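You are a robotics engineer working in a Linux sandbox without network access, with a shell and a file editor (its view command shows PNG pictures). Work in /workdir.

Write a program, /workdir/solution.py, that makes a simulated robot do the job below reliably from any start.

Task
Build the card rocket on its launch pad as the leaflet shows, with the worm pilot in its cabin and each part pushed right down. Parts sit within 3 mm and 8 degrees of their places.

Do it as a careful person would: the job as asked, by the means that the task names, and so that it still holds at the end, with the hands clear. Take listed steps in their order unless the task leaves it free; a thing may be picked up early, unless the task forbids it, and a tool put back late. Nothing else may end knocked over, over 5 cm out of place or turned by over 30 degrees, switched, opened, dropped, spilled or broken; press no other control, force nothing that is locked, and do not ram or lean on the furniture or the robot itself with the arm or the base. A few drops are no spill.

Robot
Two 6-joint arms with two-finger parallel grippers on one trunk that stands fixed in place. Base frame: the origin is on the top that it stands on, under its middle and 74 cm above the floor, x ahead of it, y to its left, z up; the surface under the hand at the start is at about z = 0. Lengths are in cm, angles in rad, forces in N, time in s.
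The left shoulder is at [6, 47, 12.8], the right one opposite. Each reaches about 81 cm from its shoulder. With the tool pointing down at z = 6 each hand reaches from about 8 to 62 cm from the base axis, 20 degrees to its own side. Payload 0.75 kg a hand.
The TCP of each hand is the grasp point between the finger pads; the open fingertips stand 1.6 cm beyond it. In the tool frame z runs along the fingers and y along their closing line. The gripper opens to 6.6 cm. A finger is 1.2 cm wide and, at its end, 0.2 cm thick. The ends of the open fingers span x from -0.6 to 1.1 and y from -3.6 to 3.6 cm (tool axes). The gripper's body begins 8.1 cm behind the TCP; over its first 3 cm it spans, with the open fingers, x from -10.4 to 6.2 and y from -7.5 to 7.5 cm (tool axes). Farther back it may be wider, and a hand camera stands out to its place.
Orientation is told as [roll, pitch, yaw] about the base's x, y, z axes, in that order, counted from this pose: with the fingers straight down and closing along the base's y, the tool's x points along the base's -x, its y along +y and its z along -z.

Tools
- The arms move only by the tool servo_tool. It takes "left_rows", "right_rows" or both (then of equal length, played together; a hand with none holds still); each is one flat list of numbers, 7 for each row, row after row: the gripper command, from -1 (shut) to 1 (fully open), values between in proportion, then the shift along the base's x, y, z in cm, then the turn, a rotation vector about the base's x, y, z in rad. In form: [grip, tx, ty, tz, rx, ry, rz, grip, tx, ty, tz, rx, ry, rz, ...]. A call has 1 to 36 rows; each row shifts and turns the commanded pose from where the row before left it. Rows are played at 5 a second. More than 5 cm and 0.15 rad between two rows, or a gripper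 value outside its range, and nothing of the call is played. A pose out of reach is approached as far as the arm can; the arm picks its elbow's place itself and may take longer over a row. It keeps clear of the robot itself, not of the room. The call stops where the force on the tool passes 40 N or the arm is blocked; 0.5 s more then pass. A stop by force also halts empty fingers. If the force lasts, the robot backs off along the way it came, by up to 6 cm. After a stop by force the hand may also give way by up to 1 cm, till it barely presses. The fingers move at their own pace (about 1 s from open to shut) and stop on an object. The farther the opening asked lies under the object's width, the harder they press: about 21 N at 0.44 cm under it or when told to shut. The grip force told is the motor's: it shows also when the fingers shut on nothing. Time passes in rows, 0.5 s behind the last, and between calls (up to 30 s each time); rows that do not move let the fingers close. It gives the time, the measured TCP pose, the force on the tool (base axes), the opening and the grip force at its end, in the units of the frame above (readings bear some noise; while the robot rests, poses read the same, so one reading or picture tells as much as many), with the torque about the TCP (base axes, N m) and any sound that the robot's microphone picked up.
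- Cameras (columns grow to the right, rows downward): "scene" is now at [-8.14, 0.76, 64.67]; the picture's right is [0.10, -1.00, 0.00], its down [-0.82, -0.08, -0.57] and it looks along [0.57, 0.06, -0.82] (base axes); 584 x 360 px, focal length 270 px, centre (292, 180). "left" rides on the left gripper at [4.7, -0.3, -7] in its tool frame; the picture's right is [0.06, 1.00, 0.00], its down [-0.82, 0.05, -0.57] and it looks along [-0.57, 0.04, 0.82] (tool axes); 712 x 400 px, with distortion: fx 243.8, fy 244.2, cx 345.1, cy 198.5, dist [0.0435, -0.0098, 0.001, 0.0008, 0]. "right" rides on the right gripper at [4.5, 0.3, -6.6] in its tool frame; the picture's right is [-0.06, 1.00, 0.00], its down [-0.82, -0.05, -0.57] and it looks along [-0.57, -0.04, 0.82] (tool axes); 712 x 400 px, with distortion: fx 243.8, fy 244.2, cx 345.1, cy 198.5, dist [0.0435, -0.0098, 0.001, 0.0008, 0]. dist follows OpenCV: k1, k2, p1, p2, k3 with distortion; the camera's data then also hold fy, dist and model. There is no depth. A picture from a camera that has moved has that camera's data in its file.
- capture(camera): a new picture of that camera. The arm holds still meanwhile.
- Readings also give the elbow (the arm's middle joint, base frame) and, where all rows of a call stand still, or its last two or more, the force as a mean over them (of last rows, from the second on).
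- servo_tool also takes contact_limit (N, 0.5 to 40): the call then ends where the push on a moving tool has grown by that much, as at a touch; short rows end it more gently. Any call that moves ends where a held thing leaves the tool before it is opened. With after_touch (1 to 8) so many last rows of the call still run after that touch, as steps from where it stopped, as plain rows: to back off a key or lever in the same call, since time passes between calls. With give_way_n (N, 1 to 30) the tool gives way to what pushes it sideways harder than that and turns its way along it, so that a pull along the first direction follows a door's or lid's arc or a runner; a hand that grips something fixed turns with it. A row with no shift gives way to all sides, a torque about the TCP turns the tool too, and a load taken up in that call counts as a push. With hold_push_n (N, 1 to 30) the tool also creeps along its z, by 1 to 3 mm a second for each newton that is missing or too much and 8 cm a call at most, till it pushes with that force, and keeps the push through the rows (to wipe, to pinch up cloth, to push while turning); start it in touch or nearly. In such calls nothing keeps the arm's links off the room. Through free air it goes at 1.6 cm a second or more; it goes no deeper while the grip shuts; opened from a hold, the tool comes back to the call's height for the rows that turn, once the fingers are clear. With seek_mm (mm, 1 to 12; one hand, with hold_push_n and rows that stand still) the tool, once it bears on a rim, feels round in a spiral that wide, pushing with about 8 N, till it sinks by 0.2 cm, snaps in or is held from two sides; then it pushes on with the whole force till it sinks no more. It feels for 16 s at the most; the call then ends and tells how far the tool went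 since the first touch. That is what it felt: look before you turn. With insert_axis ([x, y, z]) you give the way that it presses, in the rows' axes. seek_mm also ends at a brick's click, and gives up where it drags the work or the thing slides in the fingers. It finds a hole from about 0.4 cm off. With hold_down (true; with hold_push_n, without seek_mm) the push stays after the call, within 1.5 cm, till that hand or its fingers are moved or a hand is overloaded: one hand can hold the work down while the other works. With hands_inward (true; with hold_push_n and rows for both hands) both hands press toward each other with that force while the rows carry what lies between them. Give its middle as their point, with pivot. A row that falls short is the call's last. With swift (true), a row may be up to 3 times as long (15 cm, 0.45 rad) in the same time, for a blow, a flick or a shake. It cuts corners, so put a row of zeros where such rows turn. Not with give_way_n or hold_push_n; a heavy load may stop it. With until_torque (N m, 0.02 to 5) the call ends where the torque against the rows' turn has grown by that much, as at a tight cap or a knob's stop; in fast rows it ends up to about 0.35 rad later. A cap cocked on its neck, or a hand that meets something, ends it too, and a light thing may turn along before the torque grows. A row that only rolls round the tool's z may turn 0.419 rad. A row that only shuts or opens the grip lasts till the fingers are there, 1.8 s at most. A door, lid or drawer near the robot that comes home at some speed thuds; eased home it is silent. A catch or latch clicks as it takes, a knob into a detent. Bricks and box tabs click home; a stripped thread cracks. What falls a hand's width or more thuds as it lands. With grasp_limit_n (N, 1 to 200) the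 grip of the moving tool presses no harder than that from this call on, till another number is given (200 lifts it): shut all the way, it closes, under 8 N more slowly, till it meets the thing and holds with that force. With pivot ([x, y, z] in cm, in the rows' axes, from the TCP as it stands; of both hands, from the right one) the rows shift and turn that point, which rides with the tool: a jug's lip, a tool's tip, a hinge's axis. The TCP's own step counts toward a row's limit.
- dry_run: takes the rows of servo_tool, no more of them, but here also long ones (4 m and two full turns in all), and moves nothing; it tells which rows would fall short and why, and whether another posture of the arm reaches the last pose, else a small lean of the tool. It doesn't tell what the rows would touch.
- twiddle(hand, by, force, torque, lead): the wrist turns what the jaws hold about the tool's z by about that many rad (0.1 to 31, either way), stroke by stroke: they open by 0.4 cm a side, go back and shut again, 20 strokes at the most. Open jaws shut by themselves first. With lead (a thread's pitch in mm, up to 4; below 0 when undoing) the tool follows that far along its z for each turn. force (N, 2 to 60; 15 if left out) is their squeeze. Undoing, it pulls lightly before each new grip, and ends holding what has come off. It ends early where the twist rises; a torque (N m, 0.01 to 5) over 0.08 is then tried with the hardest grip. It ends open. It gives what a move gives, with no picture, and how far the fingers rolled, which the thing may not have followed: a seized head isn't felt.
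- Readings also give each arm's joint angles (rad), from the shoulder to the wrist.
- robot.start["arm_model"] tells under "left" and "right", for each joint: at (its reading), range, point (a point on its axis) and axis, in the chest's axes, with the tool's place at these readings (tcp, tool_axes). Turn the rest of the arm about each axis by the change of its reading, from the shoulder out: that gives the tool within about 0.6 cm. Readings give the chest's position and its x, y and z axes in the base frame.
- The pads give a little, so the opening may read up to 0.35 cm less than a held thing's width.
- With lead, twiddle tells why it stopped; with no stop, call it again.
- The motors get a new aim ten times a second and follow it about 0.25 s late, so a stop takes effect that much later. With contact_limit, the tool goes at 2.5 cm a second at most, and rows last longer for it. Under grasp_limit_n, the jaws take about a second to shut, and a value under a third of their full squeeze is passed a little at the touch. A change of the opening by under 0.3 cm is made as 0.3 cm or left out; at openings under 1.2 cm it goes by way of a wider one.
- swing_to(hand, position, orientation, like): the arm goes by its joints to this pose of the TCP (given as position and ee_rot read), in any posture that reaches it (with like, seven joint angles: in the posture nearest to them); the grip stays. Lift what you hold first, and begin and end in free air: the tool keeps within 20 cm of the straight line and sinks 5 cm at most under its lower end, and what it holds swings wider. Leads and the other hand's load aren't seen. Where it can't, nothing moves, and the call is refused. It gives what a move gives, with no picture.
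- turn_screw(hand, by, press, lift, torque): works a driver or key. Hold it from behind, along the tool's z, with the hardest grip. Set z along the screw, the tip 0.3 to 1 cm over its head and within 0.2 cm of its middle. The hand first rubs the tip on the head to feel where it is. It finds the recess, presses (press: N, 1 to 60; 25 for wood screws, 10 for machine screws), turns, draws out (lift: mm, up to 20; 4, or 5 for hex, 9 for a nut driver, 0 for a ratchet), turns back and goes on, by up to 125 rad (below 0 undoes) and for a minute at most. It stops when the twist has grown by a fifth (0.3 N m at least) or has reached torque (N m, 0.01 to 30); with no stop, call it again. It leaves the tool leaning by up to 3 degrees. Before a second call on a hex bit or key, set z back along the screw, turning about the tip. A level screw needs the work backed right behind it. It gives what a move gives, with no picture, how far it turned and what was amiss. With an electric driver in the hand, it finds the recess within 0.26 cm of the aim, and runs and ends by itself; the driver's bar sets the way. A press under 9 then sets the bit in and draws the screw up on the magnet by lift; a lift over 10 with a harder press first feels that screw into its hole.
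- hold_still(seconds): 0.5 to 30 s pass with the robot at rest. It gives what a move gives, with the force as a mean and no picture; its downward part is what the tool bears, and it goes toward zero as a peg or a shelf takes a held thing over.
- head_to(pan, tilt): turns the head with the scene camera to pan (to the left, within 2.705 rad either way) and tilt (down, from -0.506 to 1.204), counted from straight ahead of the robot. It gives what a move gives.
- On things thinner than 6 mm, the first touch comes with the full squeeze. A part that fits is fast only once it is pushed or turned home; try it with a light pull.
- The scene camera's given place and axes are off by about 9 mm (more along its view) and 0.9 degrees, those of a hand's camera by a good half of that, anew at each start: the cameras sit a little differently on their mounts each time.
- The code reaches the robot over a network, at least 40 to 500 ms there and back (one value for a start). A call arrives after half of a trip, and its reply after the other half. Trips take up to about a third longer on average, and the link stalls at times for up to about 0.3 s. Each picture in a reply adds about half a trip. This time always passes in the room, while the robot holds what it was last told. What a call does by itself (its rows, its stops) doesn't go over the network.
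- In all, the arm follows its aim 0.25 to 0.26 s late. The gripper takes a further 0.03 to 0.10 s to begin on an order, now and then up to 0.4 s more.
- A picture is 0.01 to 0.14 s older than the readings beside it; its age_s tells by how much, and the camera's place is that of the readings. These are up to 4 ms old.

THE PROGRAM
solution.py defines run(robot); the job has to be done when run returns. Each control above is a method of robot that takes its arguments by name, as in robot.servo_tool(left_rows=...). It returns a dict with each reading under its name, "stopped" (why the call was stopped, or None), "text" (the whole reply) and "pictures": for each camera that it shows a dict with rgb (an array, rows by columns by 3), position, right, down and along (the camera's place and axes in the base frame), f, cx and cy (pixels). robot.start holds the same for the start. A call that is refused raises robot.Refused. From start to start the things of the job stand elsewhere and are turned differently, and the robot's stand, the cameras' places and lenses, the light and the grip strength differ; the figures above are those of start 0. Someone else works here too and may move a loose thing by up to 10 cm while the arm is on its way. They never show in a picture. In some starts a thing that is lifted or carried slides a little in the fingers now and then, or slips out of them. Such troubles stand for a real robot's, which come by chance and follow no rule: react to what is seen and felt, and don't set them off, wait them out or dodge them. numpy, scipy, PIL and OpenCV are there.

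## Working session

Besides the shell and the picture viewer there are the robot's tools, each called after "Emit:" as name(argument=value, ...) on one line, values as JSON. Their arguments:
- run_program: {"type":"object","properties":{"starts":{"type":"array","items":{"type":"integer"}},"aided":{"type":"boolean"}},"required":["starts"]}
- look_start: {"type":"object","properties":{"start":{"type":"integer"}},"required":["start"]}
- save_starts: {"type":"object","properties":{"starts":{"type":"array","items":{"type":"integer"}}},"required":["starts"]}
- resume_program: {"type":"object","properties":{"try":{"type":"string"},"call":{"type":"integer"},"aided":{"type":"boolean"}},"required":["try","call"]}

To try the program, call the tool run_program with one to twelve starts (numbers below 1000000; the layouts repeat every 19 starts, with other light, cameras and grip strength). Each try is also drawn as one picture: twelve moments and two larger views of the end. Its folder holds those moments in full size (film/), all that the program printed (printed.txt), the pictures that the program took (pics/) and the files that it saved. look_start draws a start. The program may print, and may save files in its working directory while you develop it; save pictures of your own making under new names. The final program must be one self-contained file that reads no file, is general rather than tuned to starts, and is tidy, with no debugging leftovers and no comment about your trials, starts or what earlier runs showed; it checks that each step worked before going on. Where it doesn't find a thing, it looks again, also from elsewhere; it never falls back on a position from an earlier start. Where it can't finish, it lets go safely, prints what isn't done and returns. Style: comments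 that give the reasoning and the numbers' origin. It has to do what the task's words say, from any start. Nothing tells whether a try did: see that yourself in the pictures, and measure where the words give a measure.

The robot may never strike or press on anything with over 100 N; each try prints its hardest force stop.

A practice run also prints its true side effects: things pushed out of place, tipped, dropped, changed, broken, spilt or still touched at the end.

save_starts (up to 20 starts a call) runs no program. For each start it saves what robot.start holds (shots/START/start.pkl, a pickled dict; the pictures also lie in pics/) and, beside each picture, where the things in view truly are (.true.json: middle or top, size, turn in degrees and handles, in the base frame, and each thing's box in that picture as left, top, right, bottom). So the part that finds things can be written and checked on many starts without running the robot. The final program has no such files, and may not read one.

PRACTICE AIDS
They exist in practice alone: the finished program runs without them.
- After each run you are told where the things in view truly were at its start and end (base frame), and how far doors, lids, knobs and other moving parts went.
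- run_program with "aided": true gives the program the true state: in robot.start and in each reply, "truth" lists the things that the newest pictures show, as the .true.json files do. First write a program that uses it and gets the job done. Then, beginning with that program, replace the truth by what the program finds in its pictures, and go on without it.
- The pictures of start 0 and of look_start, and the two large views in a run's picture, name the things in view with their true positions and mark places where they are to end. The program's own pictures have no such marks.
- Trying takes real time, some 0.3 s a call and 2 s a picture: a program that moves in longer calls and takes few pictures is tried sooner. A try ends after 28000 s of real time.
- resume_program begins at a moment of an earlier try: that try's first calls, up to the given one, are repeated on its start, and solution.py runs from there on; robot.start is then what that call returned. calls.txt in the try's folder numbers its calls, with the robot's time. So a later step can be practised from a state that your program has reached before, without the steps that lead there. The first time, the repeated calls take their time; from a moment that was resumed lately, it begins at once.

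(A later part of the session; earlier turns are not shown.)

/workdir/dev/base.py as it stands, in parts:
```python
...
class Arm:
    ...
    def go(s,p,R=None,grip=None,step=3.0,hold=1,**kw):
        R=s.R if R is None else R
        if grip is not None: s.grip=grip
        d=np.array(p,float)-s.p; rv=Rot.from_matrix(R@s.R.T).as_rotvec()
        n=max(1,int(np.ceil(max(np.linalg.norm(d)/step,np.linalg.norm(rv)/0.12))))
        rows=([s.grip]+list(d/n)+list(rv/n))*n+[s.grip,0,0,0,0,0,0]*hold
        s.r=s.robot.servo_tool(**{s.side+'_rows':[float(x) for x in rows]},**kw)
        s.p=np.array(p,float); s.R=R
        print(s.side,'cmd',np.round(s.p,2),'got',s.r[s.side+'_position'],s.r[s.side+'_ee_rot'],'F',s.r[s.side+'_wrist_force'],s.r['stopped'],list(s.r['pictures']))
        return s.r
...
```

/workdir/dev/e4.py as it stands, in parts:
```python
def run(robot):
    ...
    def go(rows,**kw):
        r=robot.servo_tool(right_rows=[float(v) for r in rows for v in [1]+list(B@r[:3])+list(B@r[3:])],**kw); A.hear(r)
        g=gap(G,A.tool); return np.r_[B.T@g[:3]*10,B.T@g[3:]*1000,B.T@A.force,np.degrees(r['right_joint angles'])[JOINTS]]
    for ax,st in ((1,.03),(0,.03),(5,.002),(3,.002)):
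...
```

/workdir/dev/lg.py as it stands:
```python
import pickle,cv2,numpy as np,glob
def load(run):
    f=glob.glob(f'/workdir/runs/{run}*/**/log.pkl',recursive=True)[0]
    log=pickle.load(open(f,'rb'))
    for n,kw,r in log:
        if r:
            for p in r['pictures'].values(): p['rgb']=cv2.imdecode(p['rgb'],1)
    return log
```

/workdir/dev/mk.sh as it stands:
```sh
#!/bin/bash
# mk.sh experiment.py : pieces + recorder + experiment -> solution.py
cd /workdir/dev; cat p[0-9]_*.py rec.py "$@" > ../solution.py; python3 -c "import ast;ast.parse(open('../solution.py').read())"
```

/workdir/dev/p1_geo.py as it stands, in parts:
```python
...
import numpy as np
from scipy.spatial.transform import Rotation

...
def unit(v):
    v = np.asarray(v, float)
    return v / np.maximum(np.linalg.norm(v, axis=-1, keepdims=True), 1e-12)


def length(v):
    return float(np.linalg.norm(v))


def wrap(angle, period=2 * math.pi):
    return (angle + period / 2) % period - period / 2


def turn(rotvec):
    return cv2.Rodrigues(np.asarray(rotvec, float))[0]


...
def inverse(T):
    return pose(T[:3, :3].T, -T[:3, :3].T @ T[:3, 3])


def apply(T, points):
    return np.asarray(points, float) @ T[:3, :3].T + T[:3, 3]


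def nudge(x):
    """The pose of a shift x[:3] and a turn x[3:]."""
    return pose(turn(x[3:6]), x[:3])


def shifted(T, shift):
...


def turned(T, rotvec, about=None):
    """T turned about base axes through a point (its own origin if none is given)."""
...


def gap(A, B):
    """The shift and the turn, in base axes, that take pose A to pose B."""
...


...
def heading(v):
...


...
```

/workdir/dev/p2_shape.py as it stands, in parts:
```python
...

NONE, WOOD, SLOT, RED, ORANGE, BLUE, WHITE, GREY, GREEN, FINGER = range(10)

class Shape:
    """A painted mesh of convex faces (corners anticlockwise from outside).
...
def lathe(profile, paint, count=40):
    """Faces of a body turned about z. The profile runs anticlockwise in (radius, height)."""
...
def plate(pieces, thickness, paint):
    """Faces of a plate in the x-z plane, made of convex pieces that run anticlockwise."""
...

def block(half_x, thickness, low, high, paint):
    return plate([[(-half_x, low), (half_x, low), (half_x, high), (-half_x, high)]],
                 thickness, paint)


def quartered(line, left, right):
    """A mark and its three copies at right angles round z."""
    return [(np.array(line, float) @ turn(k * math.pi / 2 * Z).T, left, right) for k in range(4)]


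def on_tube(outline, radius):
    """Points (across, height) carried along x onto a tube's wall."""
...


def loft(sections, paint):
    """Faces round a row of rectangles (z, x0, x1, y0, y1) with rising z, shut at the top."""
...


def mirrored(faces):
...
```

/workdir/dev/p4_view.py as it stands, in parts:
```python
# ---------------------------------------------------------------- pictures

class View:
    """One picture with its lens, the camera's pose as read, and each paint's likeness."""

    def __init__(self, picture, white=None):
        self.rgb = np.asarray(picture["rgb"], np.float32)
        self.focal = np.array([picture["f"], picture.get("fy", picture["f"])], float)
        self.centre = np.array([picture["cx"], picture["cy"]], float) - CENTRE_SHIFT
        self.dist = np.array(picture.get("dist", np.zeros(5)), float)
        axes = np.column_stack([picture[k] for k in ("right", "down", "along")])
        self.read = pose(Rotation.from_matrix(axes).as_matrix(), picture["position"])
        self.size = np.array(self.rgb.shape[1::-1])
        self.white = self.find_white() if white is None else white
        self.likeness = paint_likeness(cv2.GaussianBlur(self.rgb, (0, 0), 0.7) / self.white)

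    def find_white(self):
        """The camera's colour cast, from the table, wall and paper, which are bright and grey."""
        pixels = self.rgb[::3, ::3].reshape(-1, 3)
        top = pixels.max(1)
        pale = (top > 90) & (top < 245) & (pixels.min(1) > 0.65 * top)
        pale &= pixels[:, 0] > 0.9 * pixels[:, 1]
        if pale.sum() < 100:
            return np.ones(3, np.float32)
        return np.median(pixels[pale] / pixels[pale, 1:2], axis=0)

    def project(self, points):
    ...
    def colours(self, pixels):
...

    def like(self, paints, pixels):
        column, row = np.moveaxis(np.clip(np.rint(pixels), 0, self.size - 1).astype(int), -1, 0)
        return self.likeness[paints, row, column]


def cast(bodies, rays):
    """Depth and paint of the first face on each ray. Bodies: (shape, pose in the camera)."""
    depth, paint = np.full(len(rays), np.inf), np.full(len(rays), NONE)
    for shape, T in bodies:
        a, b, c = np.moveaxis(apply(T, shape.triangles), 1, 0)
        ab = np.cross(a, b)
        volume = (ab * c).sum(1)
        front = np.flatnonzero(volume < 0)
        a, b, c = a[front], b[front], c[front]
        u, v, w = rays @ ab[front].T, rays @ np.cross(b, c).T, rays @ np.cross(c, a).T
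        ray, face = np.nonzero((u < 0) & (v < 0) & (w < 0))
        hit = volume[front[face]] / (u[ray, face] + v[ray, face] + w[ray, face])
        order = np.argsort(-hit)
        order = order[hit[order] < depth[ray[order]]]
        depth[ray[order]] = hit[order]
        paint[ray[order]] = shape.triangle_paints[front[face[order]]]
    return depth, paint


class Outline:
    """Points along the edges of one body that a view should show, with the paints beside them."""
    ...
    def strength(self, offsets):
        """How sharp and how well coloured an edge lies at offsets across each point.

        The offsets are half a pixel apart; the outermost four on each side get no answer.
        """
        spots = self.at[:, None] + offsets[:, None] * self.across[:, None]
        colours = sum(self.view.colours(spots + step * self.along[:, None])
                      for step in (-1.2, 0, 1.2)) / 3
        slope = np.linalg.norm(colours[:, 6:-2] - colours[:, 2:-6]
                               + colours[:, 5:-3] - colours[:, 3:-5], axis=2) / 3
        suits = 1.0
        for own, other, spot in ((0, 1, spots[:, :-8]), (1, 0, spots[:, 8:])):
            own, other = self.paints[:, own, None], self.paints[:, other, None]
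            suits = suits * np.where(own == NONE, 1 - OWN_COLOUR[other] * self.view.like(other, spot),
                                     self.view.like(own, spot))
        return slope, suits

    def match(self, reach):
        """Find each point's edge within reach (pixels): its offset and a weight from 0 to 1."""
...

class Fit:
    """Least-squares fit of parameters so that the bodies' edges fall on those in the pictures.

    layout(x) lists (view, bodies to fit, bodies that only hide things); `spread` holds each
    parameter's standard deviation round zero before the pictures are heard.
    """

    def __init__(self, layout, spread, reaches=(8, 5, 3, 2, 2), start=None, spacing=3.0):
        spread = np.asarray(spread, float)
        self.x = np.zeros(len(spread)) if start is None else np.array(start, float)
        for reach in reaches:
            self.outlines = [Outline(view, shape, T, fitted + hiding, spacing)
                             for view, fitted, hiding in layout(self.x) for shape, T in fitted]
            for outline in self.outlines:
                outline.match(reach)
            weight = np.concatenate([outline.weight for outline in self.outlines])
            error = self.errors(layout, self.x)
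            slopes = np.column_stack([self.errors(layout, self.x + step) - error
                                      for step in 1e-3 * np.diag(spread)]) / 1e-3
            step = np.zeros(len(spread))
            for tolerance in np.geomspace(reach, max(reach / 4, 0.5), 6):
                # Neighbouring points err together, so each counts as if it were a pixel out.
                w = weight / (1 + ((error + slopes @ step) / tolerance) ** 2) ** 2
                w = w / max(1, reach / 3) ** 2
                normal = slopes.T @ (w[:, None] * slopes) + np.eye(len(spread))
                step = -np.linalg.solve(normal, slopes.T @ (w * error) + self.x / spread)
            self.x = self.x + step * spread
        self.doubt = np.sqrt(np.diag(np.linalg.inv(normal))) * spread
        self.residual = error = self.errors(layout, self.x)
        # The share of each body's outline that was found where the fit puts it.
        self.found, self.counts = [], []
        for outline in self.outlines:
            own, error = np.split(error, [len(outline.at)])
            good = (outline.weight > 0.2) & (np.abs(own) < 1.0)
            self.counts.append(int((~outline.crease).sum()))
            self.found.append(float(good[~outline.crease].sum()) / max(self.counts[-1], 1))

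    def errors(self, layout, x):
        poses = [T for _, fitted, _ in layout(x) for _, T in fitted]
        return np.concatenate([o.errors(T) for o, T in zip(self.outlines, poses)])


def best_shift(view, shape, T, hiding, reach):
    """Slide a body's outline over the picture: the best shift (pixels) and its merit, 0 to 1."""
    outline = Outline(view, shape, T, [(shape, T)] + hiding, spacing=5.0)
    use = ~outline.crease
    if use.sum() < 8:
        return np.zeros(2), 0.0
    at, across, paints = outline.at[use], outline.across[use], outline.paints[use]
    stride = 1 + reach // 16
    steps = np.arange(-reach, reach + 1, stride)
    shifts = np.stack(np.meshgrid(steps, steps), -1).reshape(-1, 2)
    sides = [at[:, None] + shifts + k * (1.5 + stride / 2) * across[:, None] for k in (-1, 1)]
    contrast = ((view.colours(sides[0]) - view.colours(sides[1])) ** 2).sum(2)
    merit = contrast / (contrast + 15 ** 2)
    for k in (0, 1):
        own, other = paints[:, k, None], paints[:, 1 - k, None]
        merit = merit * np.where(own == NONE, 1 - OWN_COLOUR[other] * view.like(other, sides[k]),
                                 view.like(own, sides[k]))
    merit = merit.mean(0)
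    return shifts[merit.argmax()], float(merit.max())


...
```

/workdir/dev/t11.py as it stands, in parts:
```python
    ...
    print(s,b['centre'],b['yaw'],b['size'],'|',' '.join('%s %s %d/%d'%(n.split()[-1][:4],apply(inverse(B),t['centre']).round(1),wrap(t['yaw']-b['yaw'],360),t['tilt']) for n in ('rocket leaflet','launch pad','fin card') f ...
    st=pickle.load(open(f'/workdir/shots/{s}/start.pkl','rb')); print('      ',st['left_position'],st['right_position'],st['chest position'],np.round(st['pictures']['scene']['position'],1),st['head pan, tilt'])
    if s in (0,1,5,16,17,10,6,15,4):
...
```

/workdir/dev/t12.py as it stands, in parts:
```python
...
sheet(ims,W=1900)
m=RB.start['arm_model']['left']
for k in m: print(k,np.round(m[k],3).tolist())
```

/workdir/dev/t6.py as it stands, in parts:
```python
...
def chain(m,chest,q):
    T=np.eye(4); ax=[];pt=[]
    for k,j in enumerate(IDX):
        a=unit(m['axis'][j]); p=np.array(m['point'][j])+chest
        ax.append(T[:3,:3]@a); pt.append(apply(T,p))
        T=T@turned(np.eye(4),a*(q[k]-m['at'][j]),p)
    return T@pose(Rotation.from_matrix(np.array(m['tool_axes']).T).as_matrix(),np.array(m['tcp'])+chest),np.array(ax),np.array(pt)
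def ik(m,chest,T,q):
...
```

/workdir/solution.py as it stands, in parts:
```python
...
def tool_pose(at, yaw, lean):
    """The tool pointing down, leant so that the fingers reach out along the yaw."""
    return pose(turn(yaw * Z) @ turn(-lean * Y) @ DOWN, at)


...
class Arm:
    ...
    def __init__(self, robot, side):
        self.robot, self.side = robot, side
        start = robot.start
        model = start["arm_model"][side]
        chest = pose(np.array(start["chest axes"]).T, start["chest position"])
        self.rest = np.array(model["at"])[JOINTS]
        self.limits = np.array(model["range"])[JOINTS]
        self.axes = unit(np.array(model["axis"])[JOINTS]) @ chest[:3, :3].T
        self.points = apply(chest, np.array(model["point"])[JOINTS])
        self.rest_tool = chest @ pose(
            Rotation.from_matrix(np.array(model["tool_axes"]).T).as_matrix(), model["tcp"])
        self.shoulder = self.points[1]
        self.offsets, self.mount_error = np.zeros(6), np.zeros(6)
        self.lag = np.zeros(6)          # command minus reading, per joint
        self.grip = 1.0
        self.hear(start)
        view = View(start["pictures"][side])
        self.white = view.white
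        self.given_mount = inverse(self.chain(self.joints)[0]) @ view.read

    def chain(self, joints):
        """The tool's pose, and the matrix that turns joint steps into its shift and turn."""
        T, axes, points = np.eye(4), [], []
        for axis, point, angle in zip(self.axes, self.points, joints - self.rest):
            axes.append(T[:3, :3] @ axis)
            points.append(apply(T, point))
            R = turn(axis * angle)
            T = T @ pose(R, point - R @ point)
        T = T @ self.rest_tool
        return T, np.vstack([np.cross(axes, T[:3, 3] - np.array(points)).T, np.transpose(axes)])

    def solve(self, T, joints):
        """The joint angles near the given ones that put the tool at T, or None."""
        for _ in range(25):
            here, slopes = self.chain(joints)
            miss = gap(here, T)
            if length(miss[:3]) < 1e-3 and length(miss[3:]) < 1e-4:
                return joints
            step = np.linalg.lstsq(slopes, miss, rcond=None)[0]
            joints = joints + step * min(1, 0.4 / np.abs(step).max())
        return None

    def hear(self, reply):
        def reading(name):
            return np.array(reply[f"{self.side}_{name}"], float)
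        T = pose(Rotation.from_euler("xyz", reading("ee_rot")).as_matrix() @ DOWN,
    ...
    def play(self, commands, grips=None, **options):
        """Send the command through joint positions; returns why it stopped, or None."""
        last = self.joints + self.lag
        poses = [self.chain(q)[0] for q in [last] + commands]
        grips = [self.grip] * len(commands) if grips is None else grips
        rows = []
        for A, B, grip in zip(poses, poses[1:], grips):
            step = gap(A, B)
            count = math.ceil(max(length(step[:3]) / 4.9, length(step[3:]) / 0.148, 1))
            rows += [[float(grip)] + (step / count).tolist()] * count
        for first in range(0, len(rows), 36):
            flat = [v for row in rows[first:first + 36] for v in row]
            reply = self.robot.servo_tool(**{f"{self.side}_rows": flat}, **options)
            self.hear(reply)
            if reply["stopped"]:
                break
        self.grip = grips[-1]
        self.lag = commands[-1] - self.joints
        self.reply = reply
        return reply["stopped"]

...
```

View /workdir/v/a.png

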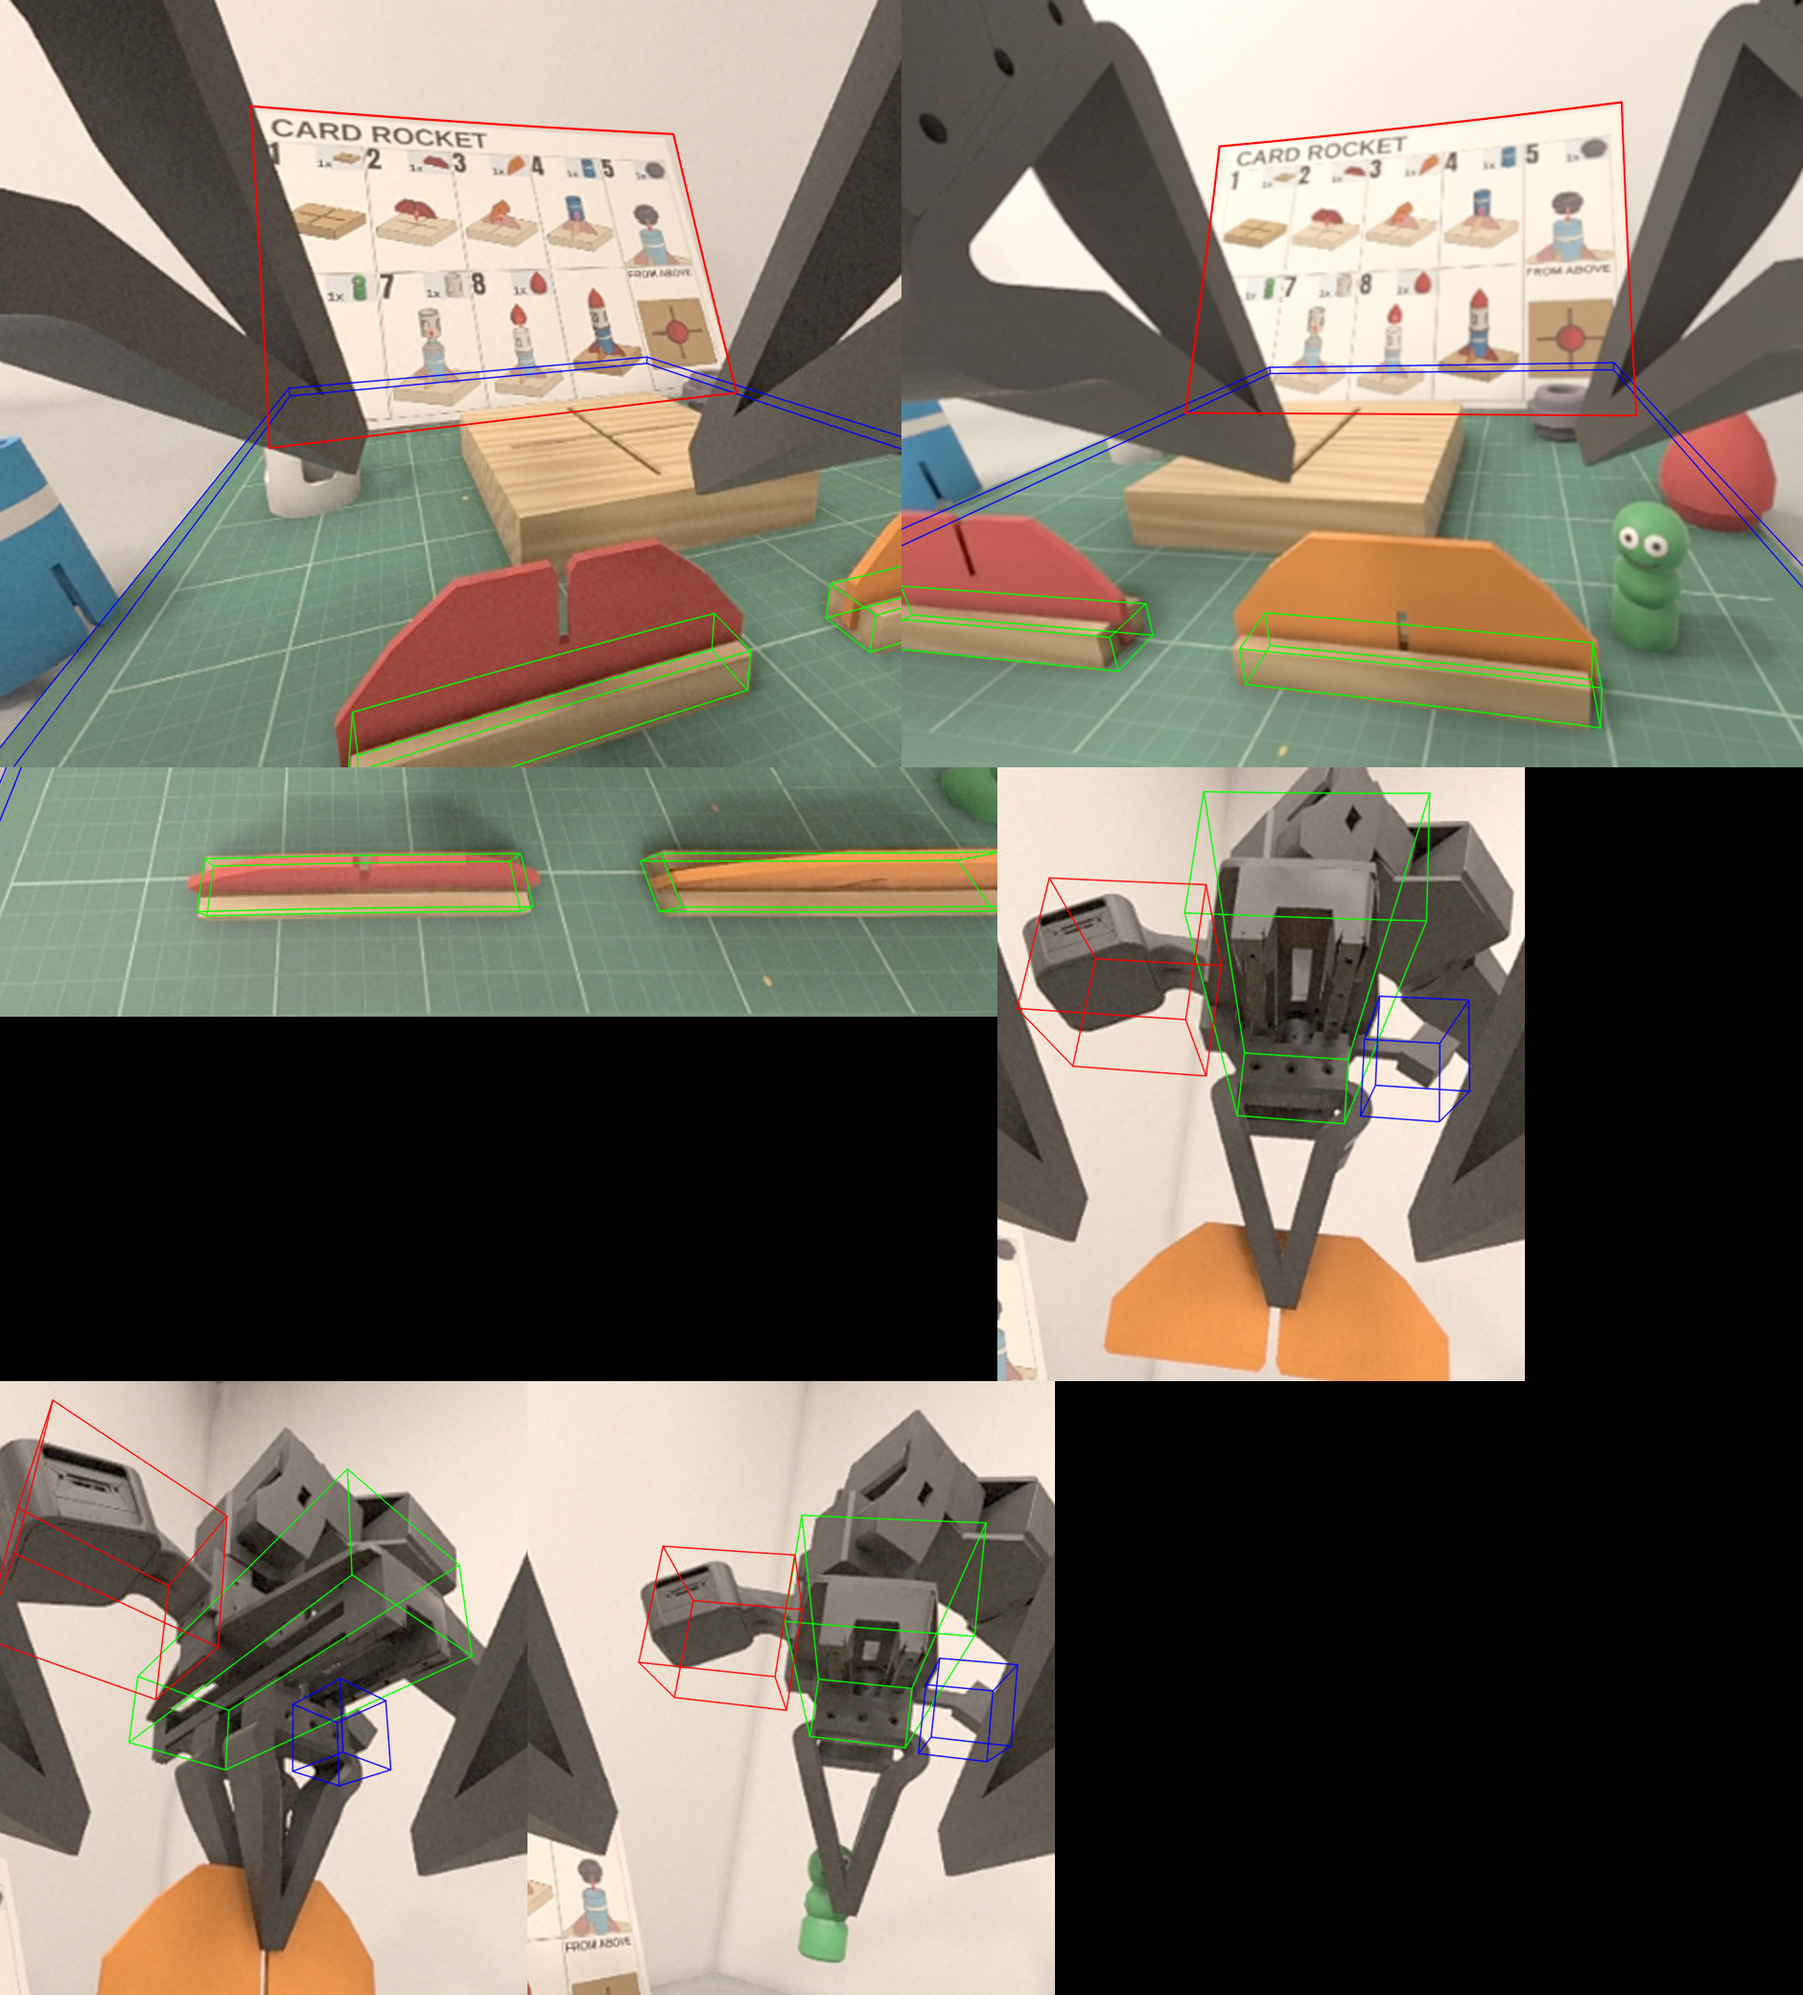

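```bash
cd /workdir/dev; mkdir -p old; cp p[0-9]_*.py t*.py e*.py old/; mv t[1-9].py t1[12].py e[1-5].py base.py old/ 2>/dev/null
python3 - <<'EOF'
s=open('p2_shape.py').read()
s=s.replace("NONE, WOOD, SLOT, RED, ORANGE, BLUE, WHITE, GREY, GREEN, FINGER = range(10)",
"# Paints. NONE is whatever lies behind a body, ANY what shows through an opening in it.\nNONE, ANY, WOOD, SLOT, MAT, RED, ORANGE, BLUE, WHITE, GREY, GREEN, FINGER = PAINTS = range(12)")
a=s.index("def block("); b=s.index("def quartered(")
s=s[:a]+'''def block(low, high, paint):
    (x0, y0, z0), (x1, y1, z1) = low, high
    faces = plate([[(x0, z0), (x1, z0), (x1, z1), (x0, z1)]], y1 - y0, paint)
    return carried(faces, pose(at=[0, (y0 + y1) / 2, 0]))


def carried(faces, T):
    return [(apply(T, corners), paint) for corners, paint in faces]


def arc(radius, height, first, last, count):
    """Part of a ball's profile between two latitudes."""
    return [(radius * math.cos(a), height + radius * math.sin(a))
            for a in np.linspace(first, last, count)]


'''+s[b:]
open('p2_shape.py','w').write(s)
EOF
cat > p3_parts.py <<'EOF'
# ---------------------------------------------------------------- the kit
# All sizes were measured on close pictures of the parts. Each thing's origin is the middle of
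# its underside, with z up as it stands in the rocket.

MAT_TOP, PAD_HEIGHT = 0.9, 3.0
MAT_HALF = np.array([26.5, 23.0])       # the board's x points from the card racks to the leaflet
RACKS = [pose(at=[-21.0, y, 0]) for y in (8.0, -8.0)]
LEAFLET = pose(turn(math.radians(27) * Y), [6.3, 0, MAT_TOP])   # an A3 sheet, leaning back


class Thing:
    """The pad or a part, with its pose as last seen (None while that is not known)."""

    def __init__(self, name, paint, faces, period, marks=(), features=()):
        self.name, self.paint = name, paint
        self.period = period            # it looks the same after this turn (0: after any)
        self.plain, self.shape = Shape(faces), Shape(faces + list(features), marks)
        self.marked = bool(marks or features)
        low, high = self.plain.points.min(0), self.plain.points.max(0)
        self.middle, self.half = (low + high) / 2, (high - low) / 2
        self.round = paint != WOOD and abs(self.half[0] - self.half[1]) < 0.1
        self.pose = None

    def solid(self, T=None):
        return (self.pose if T is None else T) @ pose(at=self.middle), self.half, self.round

    @property
    def centre(self):
        return apply(self.pose, self.middle)

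    def attitudes(self, base_yaw):
        """The ways in which it can rest."""
        def round_z(tilt, count, span=2 * math.pi):
            return [turn((base_yaw + span * k / count) * Z) @ turn(tilt * X) for k in range(count)]
        if self.paint == WOOD:
            return round_z(0, 9, self.period)
        if not self.round:
            return round_z(0, 12, math.pi) + round_z(math.pi / 2, 24)
        # Upright, leaning over the mat's edge, lying (the cone with its tip down), upside down.
        lying = math.radians(108 if self.paint == RED else 90)
        return (round_z(0, 1) + round_z(0.3, 6) + round_z(lying, 18)
                + round_z(math.pi, int(self.paint in (BLUE, GREY))))


class Part(Thing):
    """A part of the rocket. Heights are above its underside unless they say otherwise.

    seat: its underside above the pad's top when it is right down
    yaw: its turn on the pad
    touch: how far above its seat it first meets the rocket
    pinch, width: where the fingertips take it, and how thick it is there
    """

    def __init__(self, *args, seat, yaw, touch, pinch, width, **details):
        super().__init__(*args, **details)
        self.seat = pose(turn(yaw * Z), [0, 0, PAD_HEIGHT + seat])
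        self.touch, self.pinch, self.width = touch, pinch, width


def make_pad():
    h, s, w, c = 7.5, 5.87, 0.175, 0.335        # half its side; slot: end, wall, chamfer
    top, low = PAD_HEIGHT, PAD_HEIGHT - 0.16
    quarter = [([(c, c, top), (s, c, top), (h, h, top), (c, s, top)], WOOD),
               ([(s, c, top), (s, -c, top), (h, -h, top), (h, h, top)], WOOD),
               ([(h, -h, 0), (h, h, 0), (h, h, top), (h, -h, top)], WOOD),
               ([(0, 0, 0), (h, h, 0), (h, -h, 0)], WOOD),
               ([(w, w, low), (s, w, low), (s, c, top), (c, c, top)], WOOD),
               ([(c, -c, top), (s, -c, top), (s, -w, low), (w, -w, low)], WOOD),
               ([(s, -c, top), (s, c, top), (s, w, low), (s, -w, low)], SLOT),
               ([(0, 0, low), (w, -w, low), (s, -w, low), (s, w, low), (w, w, low)], SLOT)]
    faces = [face for k in range(4) for face in carried(quarter, pose(turn(k * math.pi / 2 * Z)))]
    return Thing("launch pad", WOOD, faces, math.pi / 2)


def card_faces(paint, notch_up):
    rim = [(5.6, 0), (5.8, 0.2), (5.8, 1.8), (4.4, 3.5), (2.8, 4.8)]
    n = 0.17                                    # half the notch's width
    if notch_up:
        half, low, high = [(n, 0)] + rim + [(0.37, 4.8), (n, 4.5), (n, 2.4)], 0, 2.4
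    else:
        half, low, high = [(0.37, 0)] + rim + [(n, 4.8), (n, 2.4), (n, 0.3)], 2.4, 4.8
    web = [(-n, low), (n, low), (n, high), (-n, high)]
    return plate([half, [(-x, z) for x, z in half[::-1]], web], 0.3, paint)


def make_parts():
    """The parts in the leaflet's order."""
    R, r, plug = 2.4, 2.09, 2.06                # the tubes outside and inside; the spigots
    tube = lathe([(R, 0), (R, 4.6), (R, 5.4), (R, 7.2), (r, 7.2), (r, 0), (R, 0)],
                 [BLUE, WHITE, BLUE, BLUE, BLUE, BLUE])
    slit = on_tube([(-0.37, 0), (-0.17, 0.3), (-0.17, 3), (0.17, 3), (0.17, 0.3), (0.37, 0)], R)
    deck = lathe([(0, 0), (plug - 0.2, 0), (plug, 0.3), (plug, 1.4), (2.6, 1.4), (2.6, 2.4),
                  (plug, 2.4), (plug, 3.2), (plug - 0.2, 3.5), (1.25, 3.5), (1.08, 3.35),
                  (1.08, 2.0), (0, 2.0)], GREY)
    worm = lathe([(0, 0), (0.87, 0), (1.03, 0.17), (1.03, 1.3), (0.84, 1.5), (0.98, 2.0),
                  (1.01, 2.25), (0.96, 2.55), (0.7, 2.95)] + arc(1.1, 3.9, -0.7, math.pi / 2, 9),
                 GREEN, 24)
    eye = lathe(arc(0.32, 0, -math.pi / 2, math.pi / 2, 7), WHITE, 12)
    eyes = [face for y in (-0.4, 0.4) for face in carried(eye, pose(at=[0.82, y, 4.2]))]
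    cabin = lathe([(R, 0), (R, 6.4), (r, 6.4), (r, 0), (R, 0)], WHITE)
    side = [(0, 4.7), (0.55, 4.7), (0.85, 4.4), (0.85, 2.0), (0.55, 1.7), (0, 1.7)]
    window = on_tube(side + [(-y, z) for y, z in side[-2::-1]], R)
    cone = lathe([(0, 0), (plug - 0.2, 0), (plug, 0.3), (plug, 1.2), (R, 1.2), (R, 2.4),
                  (2.08, 3.4), (1.62, 4.5), (0.92, 5.5), (0.33, 6.35), (0, 6.6)], RED)
    quarter = math.pi / 2
    return [
        Part("red fin card", RED, card_faces(RED, True), math.pi,
             seat=-1.8, yaw=0, touch=1.8, pinch=3.5, width=0.3),
        Part("orange fin card", ORANGE, card_faces(ORANGE, False), math.pi,
             seat=-1.8, yaw=quarter, touch=4.8, pinch=3.9, width=0.3),
        Part("slit tube", BLUE, tube, quarter, marks=quartered(slit, BLUE, ANY),
             seat=0.0, yaw=0, touch=3.0, pinch=5.2, width=4.8),
        Part("cabin deck", GREY, deck, 0,
             seat=5.8, yaw=0, touch=1.4, pinch=2.0, width=5.2),
        Part("worm pilot", GREEN, worm, 2 * math.pi, features=eyes,
             seat=7.8, yaw=quarter, touch=1.5, pinch=2.5, width=2.0),
        Part("cabin tube", WHITE, cabin, quarter, marks=quartered(window, WHITE, ANY),
             seat=8.2, yaw=0, touch=1.1, pinch=5.4, width=4.8),
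        Part("nose cone", RED, cone, 0,
             seat=13.4, yaw=0, touch=1.2, pinch=2.1, width=4.8)]


MAT_SHAPE = Shape(block(np.r_[-MAT_HALF, 0], np.r_[MAT_HALF, MAT_TOP], MAT))
FITTINGS = Shape(
    [face for T in RACKS
     for face in carried(block([-0.85, -5.5, MAT_TOP], [0.85, 5.5, 2.3], WOOD), T)]
    + carried(block([1, -21, 0], [1.3, 21, 29.7], WHITE), LEAFLET))

# One finger in tool axes, as it stands when shut: its tapering end, and all of it with its root.
FINGER_END = [(-3.0, -1.88, 1.63, 0.45, 2.25), (1.58, -0.24, 0.75, 0.0, 0.14)]
WHOLE_FINGER = [(-8.0, -2.8, 2.6, 0.2, 3.6), (-4.5, -2.4, 2.4, 0.2, 3.2)] + FINGER_END
FINGER_ENDS, FINGERS = ([Shape(faces), Shape(mirrored(faces))]
                        for faces in (loft(FINGER_END, FINGER), loft(WHOLE_FINGER, FINGER)))
# The rest of the hand as boxes: the rail, the housing beside it, the camera and the wrist.
HAND_BOXES = [([-3, -7.5, -12], [3, 7.5, -8.1]), ([-10.4, -2.4, -14], [-3, 2.4, -8.1]),
              ([3, -1.6, -10], [6.2, 1.6, -6.2]), ([-3.2, -3.2, -23], [3.2, 3.2, -12])]
HAND = Shape([face for box in HAND_BOXES for face in block(*box, FINGER)])

# How much it tells against an outline if a body's own colour goes on outside it.
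OWN_COLOUR = np.zeros(len(PAINTS))
OWN_COLOUR[[WOOD, SLOT, MAT, RED, ORANGE, BLUE, GREEN]] = 0.85
OWN_COLOUR[[WHITE, GREY, FINGER]] = 0.3


def paint_likeness(rgb):
    """How well each pixel suits each paint (0 to 1), by colour ratios, which shade leaves alone."""
    def over(value, none, full):
        return np.clip((value - none) / (full - none), 0, 1)
    r, g, b = np.log(np.moveaxis(rgb, -1, 0) + 6)
    warm, yellow = r - g, g - b
    tint = np.hypot(warm, yellow)
    like = np.ones((len(PAINTS),) + r.shape, np.float32)
    like[WOOD] = over(warm, 0.02, 0.1) * over(warm, 0.5, 0.4) * over(yellow, 0.08, 0.18)
    like[SLOT] = over(g, 4.9, 4.3)
    like[MAT] = over(-warm, 0.1, 0.25) * over(yellow, 0.55, 0.4) * over(yellow, -0.1, 0.0)
    like[RED] = over(warm, 0.4, 0.65) * over(yellow, 0.45, 0.25)
    like[ORANGE] = over(warm, 0.25, 0.42) * over(yellow, 0.35, 0.6)
    like[BLUE] = over(b - r, 0.25, 0.55) * over(yellow, 0.05, -0.1)
    like[WHITE] = over(tint, 0.3, 0.18) * over(g, 3.9, 4.3)
    like[GREY] = over(tint, 0.3, 0.18) * over(g, 5.1, 4.8)
    like[GREEN] = over(-warm, 0.25, 0.45) * over(yellow, 0.3, 0.5)
    like[FINGER] = over(g, 4.7, 4.3) * over(tint, 0.35, 0.2)
    return like


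EOF
python3 - <<'EOF'
s=open('p4_view.py').read()
a=s.index("class View:"); b=s.index("    def find_white")
s=s[:a]+'''FIXED = np.zeros(6)


def loose(shift, tilt, yaw=None, rise=None):
    """How far (standard deviations) a fit may shift and turn something in its own axes."""
    return np.array([shift, shift, shift if rise is None else rise,
                     tilt, tilt, tilt if yaw is None else yaw], float)


class Body:
    """A shape at a pose. A fit may move it by `spread`, and moves it along with its carrier."""

    def __init__(self, shape, T, spread=FIXED, carrier=None):
        self.shape, self.pose, self.spread, self.carrier = shape, T, spread, carrier


class View(Body):
    """One picture with its lens, its camera's pose and each paint's likeness."""

    def __init__(self, picture, white=None):
        axes = np.column_stack([picture[k] for k in ("right", "down", "along")])
        super().__init__(None, pose(Rotation.from_matrix(axes).as_matrix(), picture["position"]))
        self.fingers = []               # (shape, pose in the camera) of what rides with it
        self.rgb = np.asarray(picture["rgb"], np.float32)
        self.focal = np.array([picture["f"], picture.get("fy", picture["f"])], float)
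        # The lens data count from the picture's corner, the arrays from the first pixel's middle.
        self.centre = np.array([picture["cx"], picture["cy"]], float) - 0.5
        self.dist = np.array(picture.get("dist", np.zeros(5)), float)
        self.size = np.array(self.rgb.shape[1::-1])
        self.white = self.find_white() if white is None else white
        self.likeness = paint_likeness(cv2.GaussianBlur(self.rgb, (0, 0), 0.7) / self.white)

'''+s[b:]
a=s.index("class Fit:"); b=s.index("def best_shift(")
s=s[:a]+'''class Fit:
    """Least-squares fit of bodies and cameras, so that the bodies' edges fall on the pictures'.

    Edges are sought within each of the reaches (pixels) in turn. `hiding` only covers things.
    """

    def __init__(self, views, bodies, hiding=(), reaches=(8, 5, 3, 2, 2), spacing=3.0):
        self.movable = [thing for thing in [*views, *bodies] if thing.spread.any()]
        self.spread = np.concatenate([thing.spread for thing in self.movable] + [[]])
        self.pairs = list(itertools.product(views, bodies))
        self.x = np.zeros(len(self.spread))     # in units of the spread
        for reach in reaches:
            self.outlines = []
            for view in views:
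                seen = [(body.shape, self.in_view(view, body, self.x))
                        for body in [*bodies, *hiding]]
                self.outlines += [Outline(view, *own, seen + view.fingers, spacing)
                                  for own in seen[:len(bodies)]]
            for outline in self.outlines:
                outline.match(reach)
            if self.movable:
                self.improve(reach)

    def improve(self, reach):
        weight = np.concatenate([outline.weight for outline in self.outlines])
        error = self.errors(self.x)
        slopes = np.column_stack([(self.errors(self.x + step) - error) * 1e3 if spread
                                  else 0 * error for step, spread
                                  in zip(1e-3 * np.eye(len(self.x)), self.spread)])
        step = np.zeros(len(self.x))
        for tolerance in np.geomspace(reach, max(reach / 4, 0.5), 6):
            # Neighbouring points err together, so each counts as if it were a pixel out.
            w = weight / (1 + ((error + slopes @ step) / tolerance) ** 2) ** 2
            w = w / max(1, reach / 3) ** 2
            self.normal = slopes.T @ (w[:, None] * slopes) + np.eye(len(step))
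            step = -np.linalg.solve(self.normal, slopes.T @ (w * error) + self.x)
        self.x = self.x + step

    def pose(self, thing, x=None):
        x = self.x if x is None else x
        T = thing.pose
        if thing in self.movable:
            T = T @ nudge((x * self.spread)[6 * self.movable.index(thing):])
        if thing.carrier:
            T = self.pose(thing.carrier, x) @ inverse(thing.carrier.pose) @ T
        return T

    def in_view(self, view, body, x):
        return inverse(self.pose(view, x)) @ self.pose(body, x)

    def errors(self, x):
        return np.concatenate([outline.errors(self.in_view(*pair, x))
                               for outline, pair in zip(self.outlines, self.pairs)])

    def hits(self, body, view=None):
        """For each point of a body's outline, whether an edge lies where the fit puts it."""
        return np.concatenate([
            ((outline.weight > 0.2) & (np.abs(outline.errors(self.in_view(*pair, self.x))) < 1))[
                ~outline.crease]
            for outline, pair in zip(self.outlines, self.pairs)
            if pair[1] is body and view in (None, pair[0])])

    def found(self, body, view=None):
        """The share of a body's outline that was found; a dozen points are too few to tell."""
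        hits = self.hits(body, view)
        return hits.sum() / max(len(hits), 16)


'''+s[b:]
a=s.index("def best_shift(")
s=s[:a]+'''def slide_over(view, shape, T, hiding, reach):
    """Slide a body across the view by up to `reach` (cm): its best pose and merit (0 to 1)."""
    to_camera = inverse(view.pose)
    T = to_camera @ T
    bodies = [(shape, T)] + [(body.shape, to_camera @ body.pose) for body in hiding]
    middle = apply(T, shape.points.mean(0))
    scale = view.focal[0] / max(middle[2], 1)   # pixels to the cm
    stride = max(1, round(reach * scale / 10))
    outline = Outline(view, shape, T, bodies + view.fingers, spacing=2.0 + stride)
    use = ~outline.crease
    if use.sum() < 8:
        return view.pose @ T, 0.0
    at, across, paints = outline.at[use], outline.across[use], outline.paints[use]
    steps = stride * np.arange(-10, 11)
    shifts = np.stack(np.meshgrid(steps, steps), -1).reshape(-1, 2)
    sides = [at[:, None] + shifts + k * (1 + 0.7 * stride) * across[:, None] for k in (-1, 1)]
    contrast = ((view.colours(sides[0]) - view.colours(sides[1])) ** 2).sum(2)
    merit = contrast / (contrast + 15 ** 2)
    for k in (0, 1):
        merit = merit * view.suits(paints[:, k, None], paints[:, 1 - k, None], sides[k])
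    merit = merit.mean(0)
    ray = view.rays(view.project(middle) + shifts[merit.argmax()])[0]
    return view.pose @ shifted(T, unit(ray) * length(middle) - middle), float(merit.max())


'''
s=s.replace('''        suits = 1.0
        for own, other, spot in ((0, 1, spots[:, :-8]), (1, 0, spots[:, 8:])):
            own, other = self.paints[:, own, None], self.paints[:, other, None]
            suits = suits * np.where(own == NONE, 1 - OWN_COLOUR[other] * self.view.like(other, spot),
                                     self.view.like(own, spot))
        return slope, suits
''','''        left, right = self.paints[:, :1], self.paints[:, 1:]
        return slope, (self.view.suits(left, right, spots[:, :-8])
                       * self.view.suits(right, left, spots[:, 8:]))
''')
a=s.index("    def like(self"); b=s.index("def cast(")
s=s[:a]+'''    def suits(self, own, other, pixels):
        """How well pixels suit one side of an edge between two paints."""
        column, row = np.moveaxis(np.clip(np.rint(pixels), 0, self.size - 1).astype(int), -1, 0)
        return np.where(own == NONE, 1 - OWN_COLOUR[other] * self.likeness[other, row, column],
                        self.likeness[own, row, column])


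'''+s[b:]
open('p4_view.py','w').write(s)
EOF
cat > p5_arm.py <<'EOF'
# ---------------------------------------------------------------- arms

DOWN = np.diag([-1.0, 1.0, -1.0])       # tool axes at roll = pitch = yaw = 0
JOINTS = [0, 1, 3, 4, 5, 6]             # the third of the seven readings is a dummy
FULL_OPENING = 6.6
PINCH = np.array([0.25, 0.0, 1.2])      # the fingers toe in, so they bear here, near their tips
# The joints' springs (N m per rad), from the force that a command beyond a touch gives.
STIFFNESS = np.array([70.0, 265.0, 227.0, 10.0, 37.0, 10.0])


class Trouble(Exception):
    """A step did not work."""


def tool_pose(at, yaw, lean, roll=0.0):
    """The tool pointing down, leant so that the fingers reach out along the yaw."""
    return pose(turn(yaw * Z) @ turn(-lean * Y) @ turn(roll * X) @ DOWN, at)


def between(A, B, share):
    g = gap(A, B) * share
    return pose(turn(g[3:]) @ A[:3, :3], A[:3, 3] + g[:3])


def box_points(low, high, step):
    """Points on the faces of a box, at most `step` apart."""
    axes = [np.linspace(a, b, math.ceil((b - a) / step) + 1) for a, b in zip(low, high)]
    points = np.array(list(itertools.product(*axes)))
    return points[((points == low) | (points == high)).any(1)]


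def finger_points():
    corners = np.array([[(x, y, z) for x in (x0, (x0 + x1) / 2, x1) for y in (y0, y1)]
                        for z, x0, x1, y0, y1 in WHOLE_FINGER])
    return np.concatenate([np.linspace(a, b, 6).reshape(-1, 3)
                           for a, b in zip(corners, corners[1:])])


HAND_POINTS = np.concatenate([box_points(*box, 2.6) for box in HAND_BOXES])
FINGER_POINTS = finger_points()


def hand_points(opening):
    finger = FINGER_POINTS + opening / 2 * Y
    return np.concatenate([finger, finger * [1, -1, 1], HAND_POINTS])


class Arm:
    """One arm. Its `joints` and poses are true ones: the readings plus calibrated offsets."""

    def __init__(self, robot, side):
        self.robot, self.side = robot, side
        start = robot.start
        model = start["arm_model"][side]
        chest = pose(np.array(start["chest axes"]).T, start["chest position"])
        self.rest = np.array(model["at"])[JOINTS]
        self.limits = np.array(model["range"])[JOINTS]
        self.axes = unit(np.array(model["axis"])[JOINTS]) @ chest[:3, :3].T
        self.points = apply(chest, np.array(model["point"])[JOINTS])
        self.rest_tool = chest @ pose(
            Rotation.from_matrix(np.array(model["tool_axes"]).T).as_matrix(), model["tcp"])
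        self.shoulder = self.points[1]
        self.wrist = apply(inverse(self.rest_tool), self.points[4])     # in tool axes
        self.offsets, self.mount_error = np.zeros(6), np.zeros(6)
        self.trail = np.zeros(6)        # how far each joint stays behind its command (friction)
        self.lag = np.zeros(6)          # command minus reading
        self.grip = 1.0
        self.load = None                # the part that it holds, and that part's pose in the tool
        self.hear(start)
        self.first_view = View(start["pictures"][side])
        self.given_mount = inverse(self.chain(self.read)[0]) @ self.first_view.pose

    def chain(self, joints):
        """The tool's pose, and the matrix that turns joint steps into its shift and turn."""
        R, shift, axes, points = np.eye(3), np.zeros(3), [], []
        for axis, point, angle in zip(self.axes, self.points, joints - self.rest):
            axes.append(R @ axis)
            points.append(R @ point + shift)
            R = R @ turn(axis * angle)
            shift = points[-1] - R @ point
        T = pose(R, shift) @ self.rest_tool
        return T, np.vstack([np.cross(axes, T[:3, 3] - np.array(points)).T, np.transpose(axes)])

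    def solve(self, T, joints):
        """The joint angles near the given ones that put the tool at T, or None."""
        for _ in range(25):
            here, slopes = self.chain(joints)
            miss = gap(here, T)
            if length(miss[:3]) < 1e-3 and length(miss[3:]) < 1e-4:
                return joints
            step = np.linalg.lstsq(slopes, miss, rcond=None)[0]
            joints = joints + step * min(1, 0.5 / np.abs(step).max())
        return None

    def azimuth(self, point):
        return heading(point - self.shoulder)

    def stretch(self, T):
        """Shoulder to wrist; the arm is straight at 60.6."""
        return length(apply(T, self.wrist) - self.shoulder)

    def posture(self, T, near=None):
        """Joint angles for a pose, well within reach and the joints' ranges, or None."""
        if not 16 < self.stretch(T) < 58.5:
            return None
        seed = near
        if near is None:
            swung = wrap(self.azimuth(apply(T, self.wrist)) - self.azimuth(self.points[4]))
            seed = np.array([self.rest[0] + swung * self.axes[0, 2], 0.0, 1.5, 0.0, 1.4, 0.0])
            seed[5] = -gap(self.chain(seed)[0], T)[3:] @ T[:3, 2]
        joints = self.solve(T, seed)
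        if joints is None:
            return None
        if near is None:
            if joints[4] < 0:
                joints = joints * [1, 1, 1, 1, -1, 1] + [0, 0, 0, math.pi, 0, math.pi]
            joints = wrap(joints)
        # The wrist's two rolls line up, and lose control, where its pitch is zero.
        inside = np.minimum(joints - self.limits[:, 0], self.limits[:, 1] - joints).min() > 0.1
        return joints if inside and joints[4] > 0.25 else None

    def hear(self, reply):
        def reading(name):
            return np.array(reply[f"{self.side}_{name}"], float)
        T = pose(Rotation.from_euler("xyz", reading("ee_rot")).as_matrix() @ DOWN,
                 reading("position"))
        # Angles read in steps of 0.1 degree (0.0005 rad rms), the position in steps of 0.1 mm.
        joints = reading("joint angles")[JOINTS]
        here, slopes = self.chain(joints)
        sureness = np.repeat([0.1, 1.0], 3)
        self.read = joints + np.linalg.lstsq(
            np.vstack([slopes * sureness[:, None], np.eye(6)]),
            np.r_[gap(here, T) * sureness, np.zeros(6)], rcond=None)[0]
        self.opening, self.force = float(reading("opening")), reading("wrist_force")

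    @property
    def joints(self):
        return self.read + self.offsets

    @property
    def tool(self):
        return self.chain(self.joints)[0]

    @property
    def mount(self):
        return self.given_mount @ nudge(self.mount_error)

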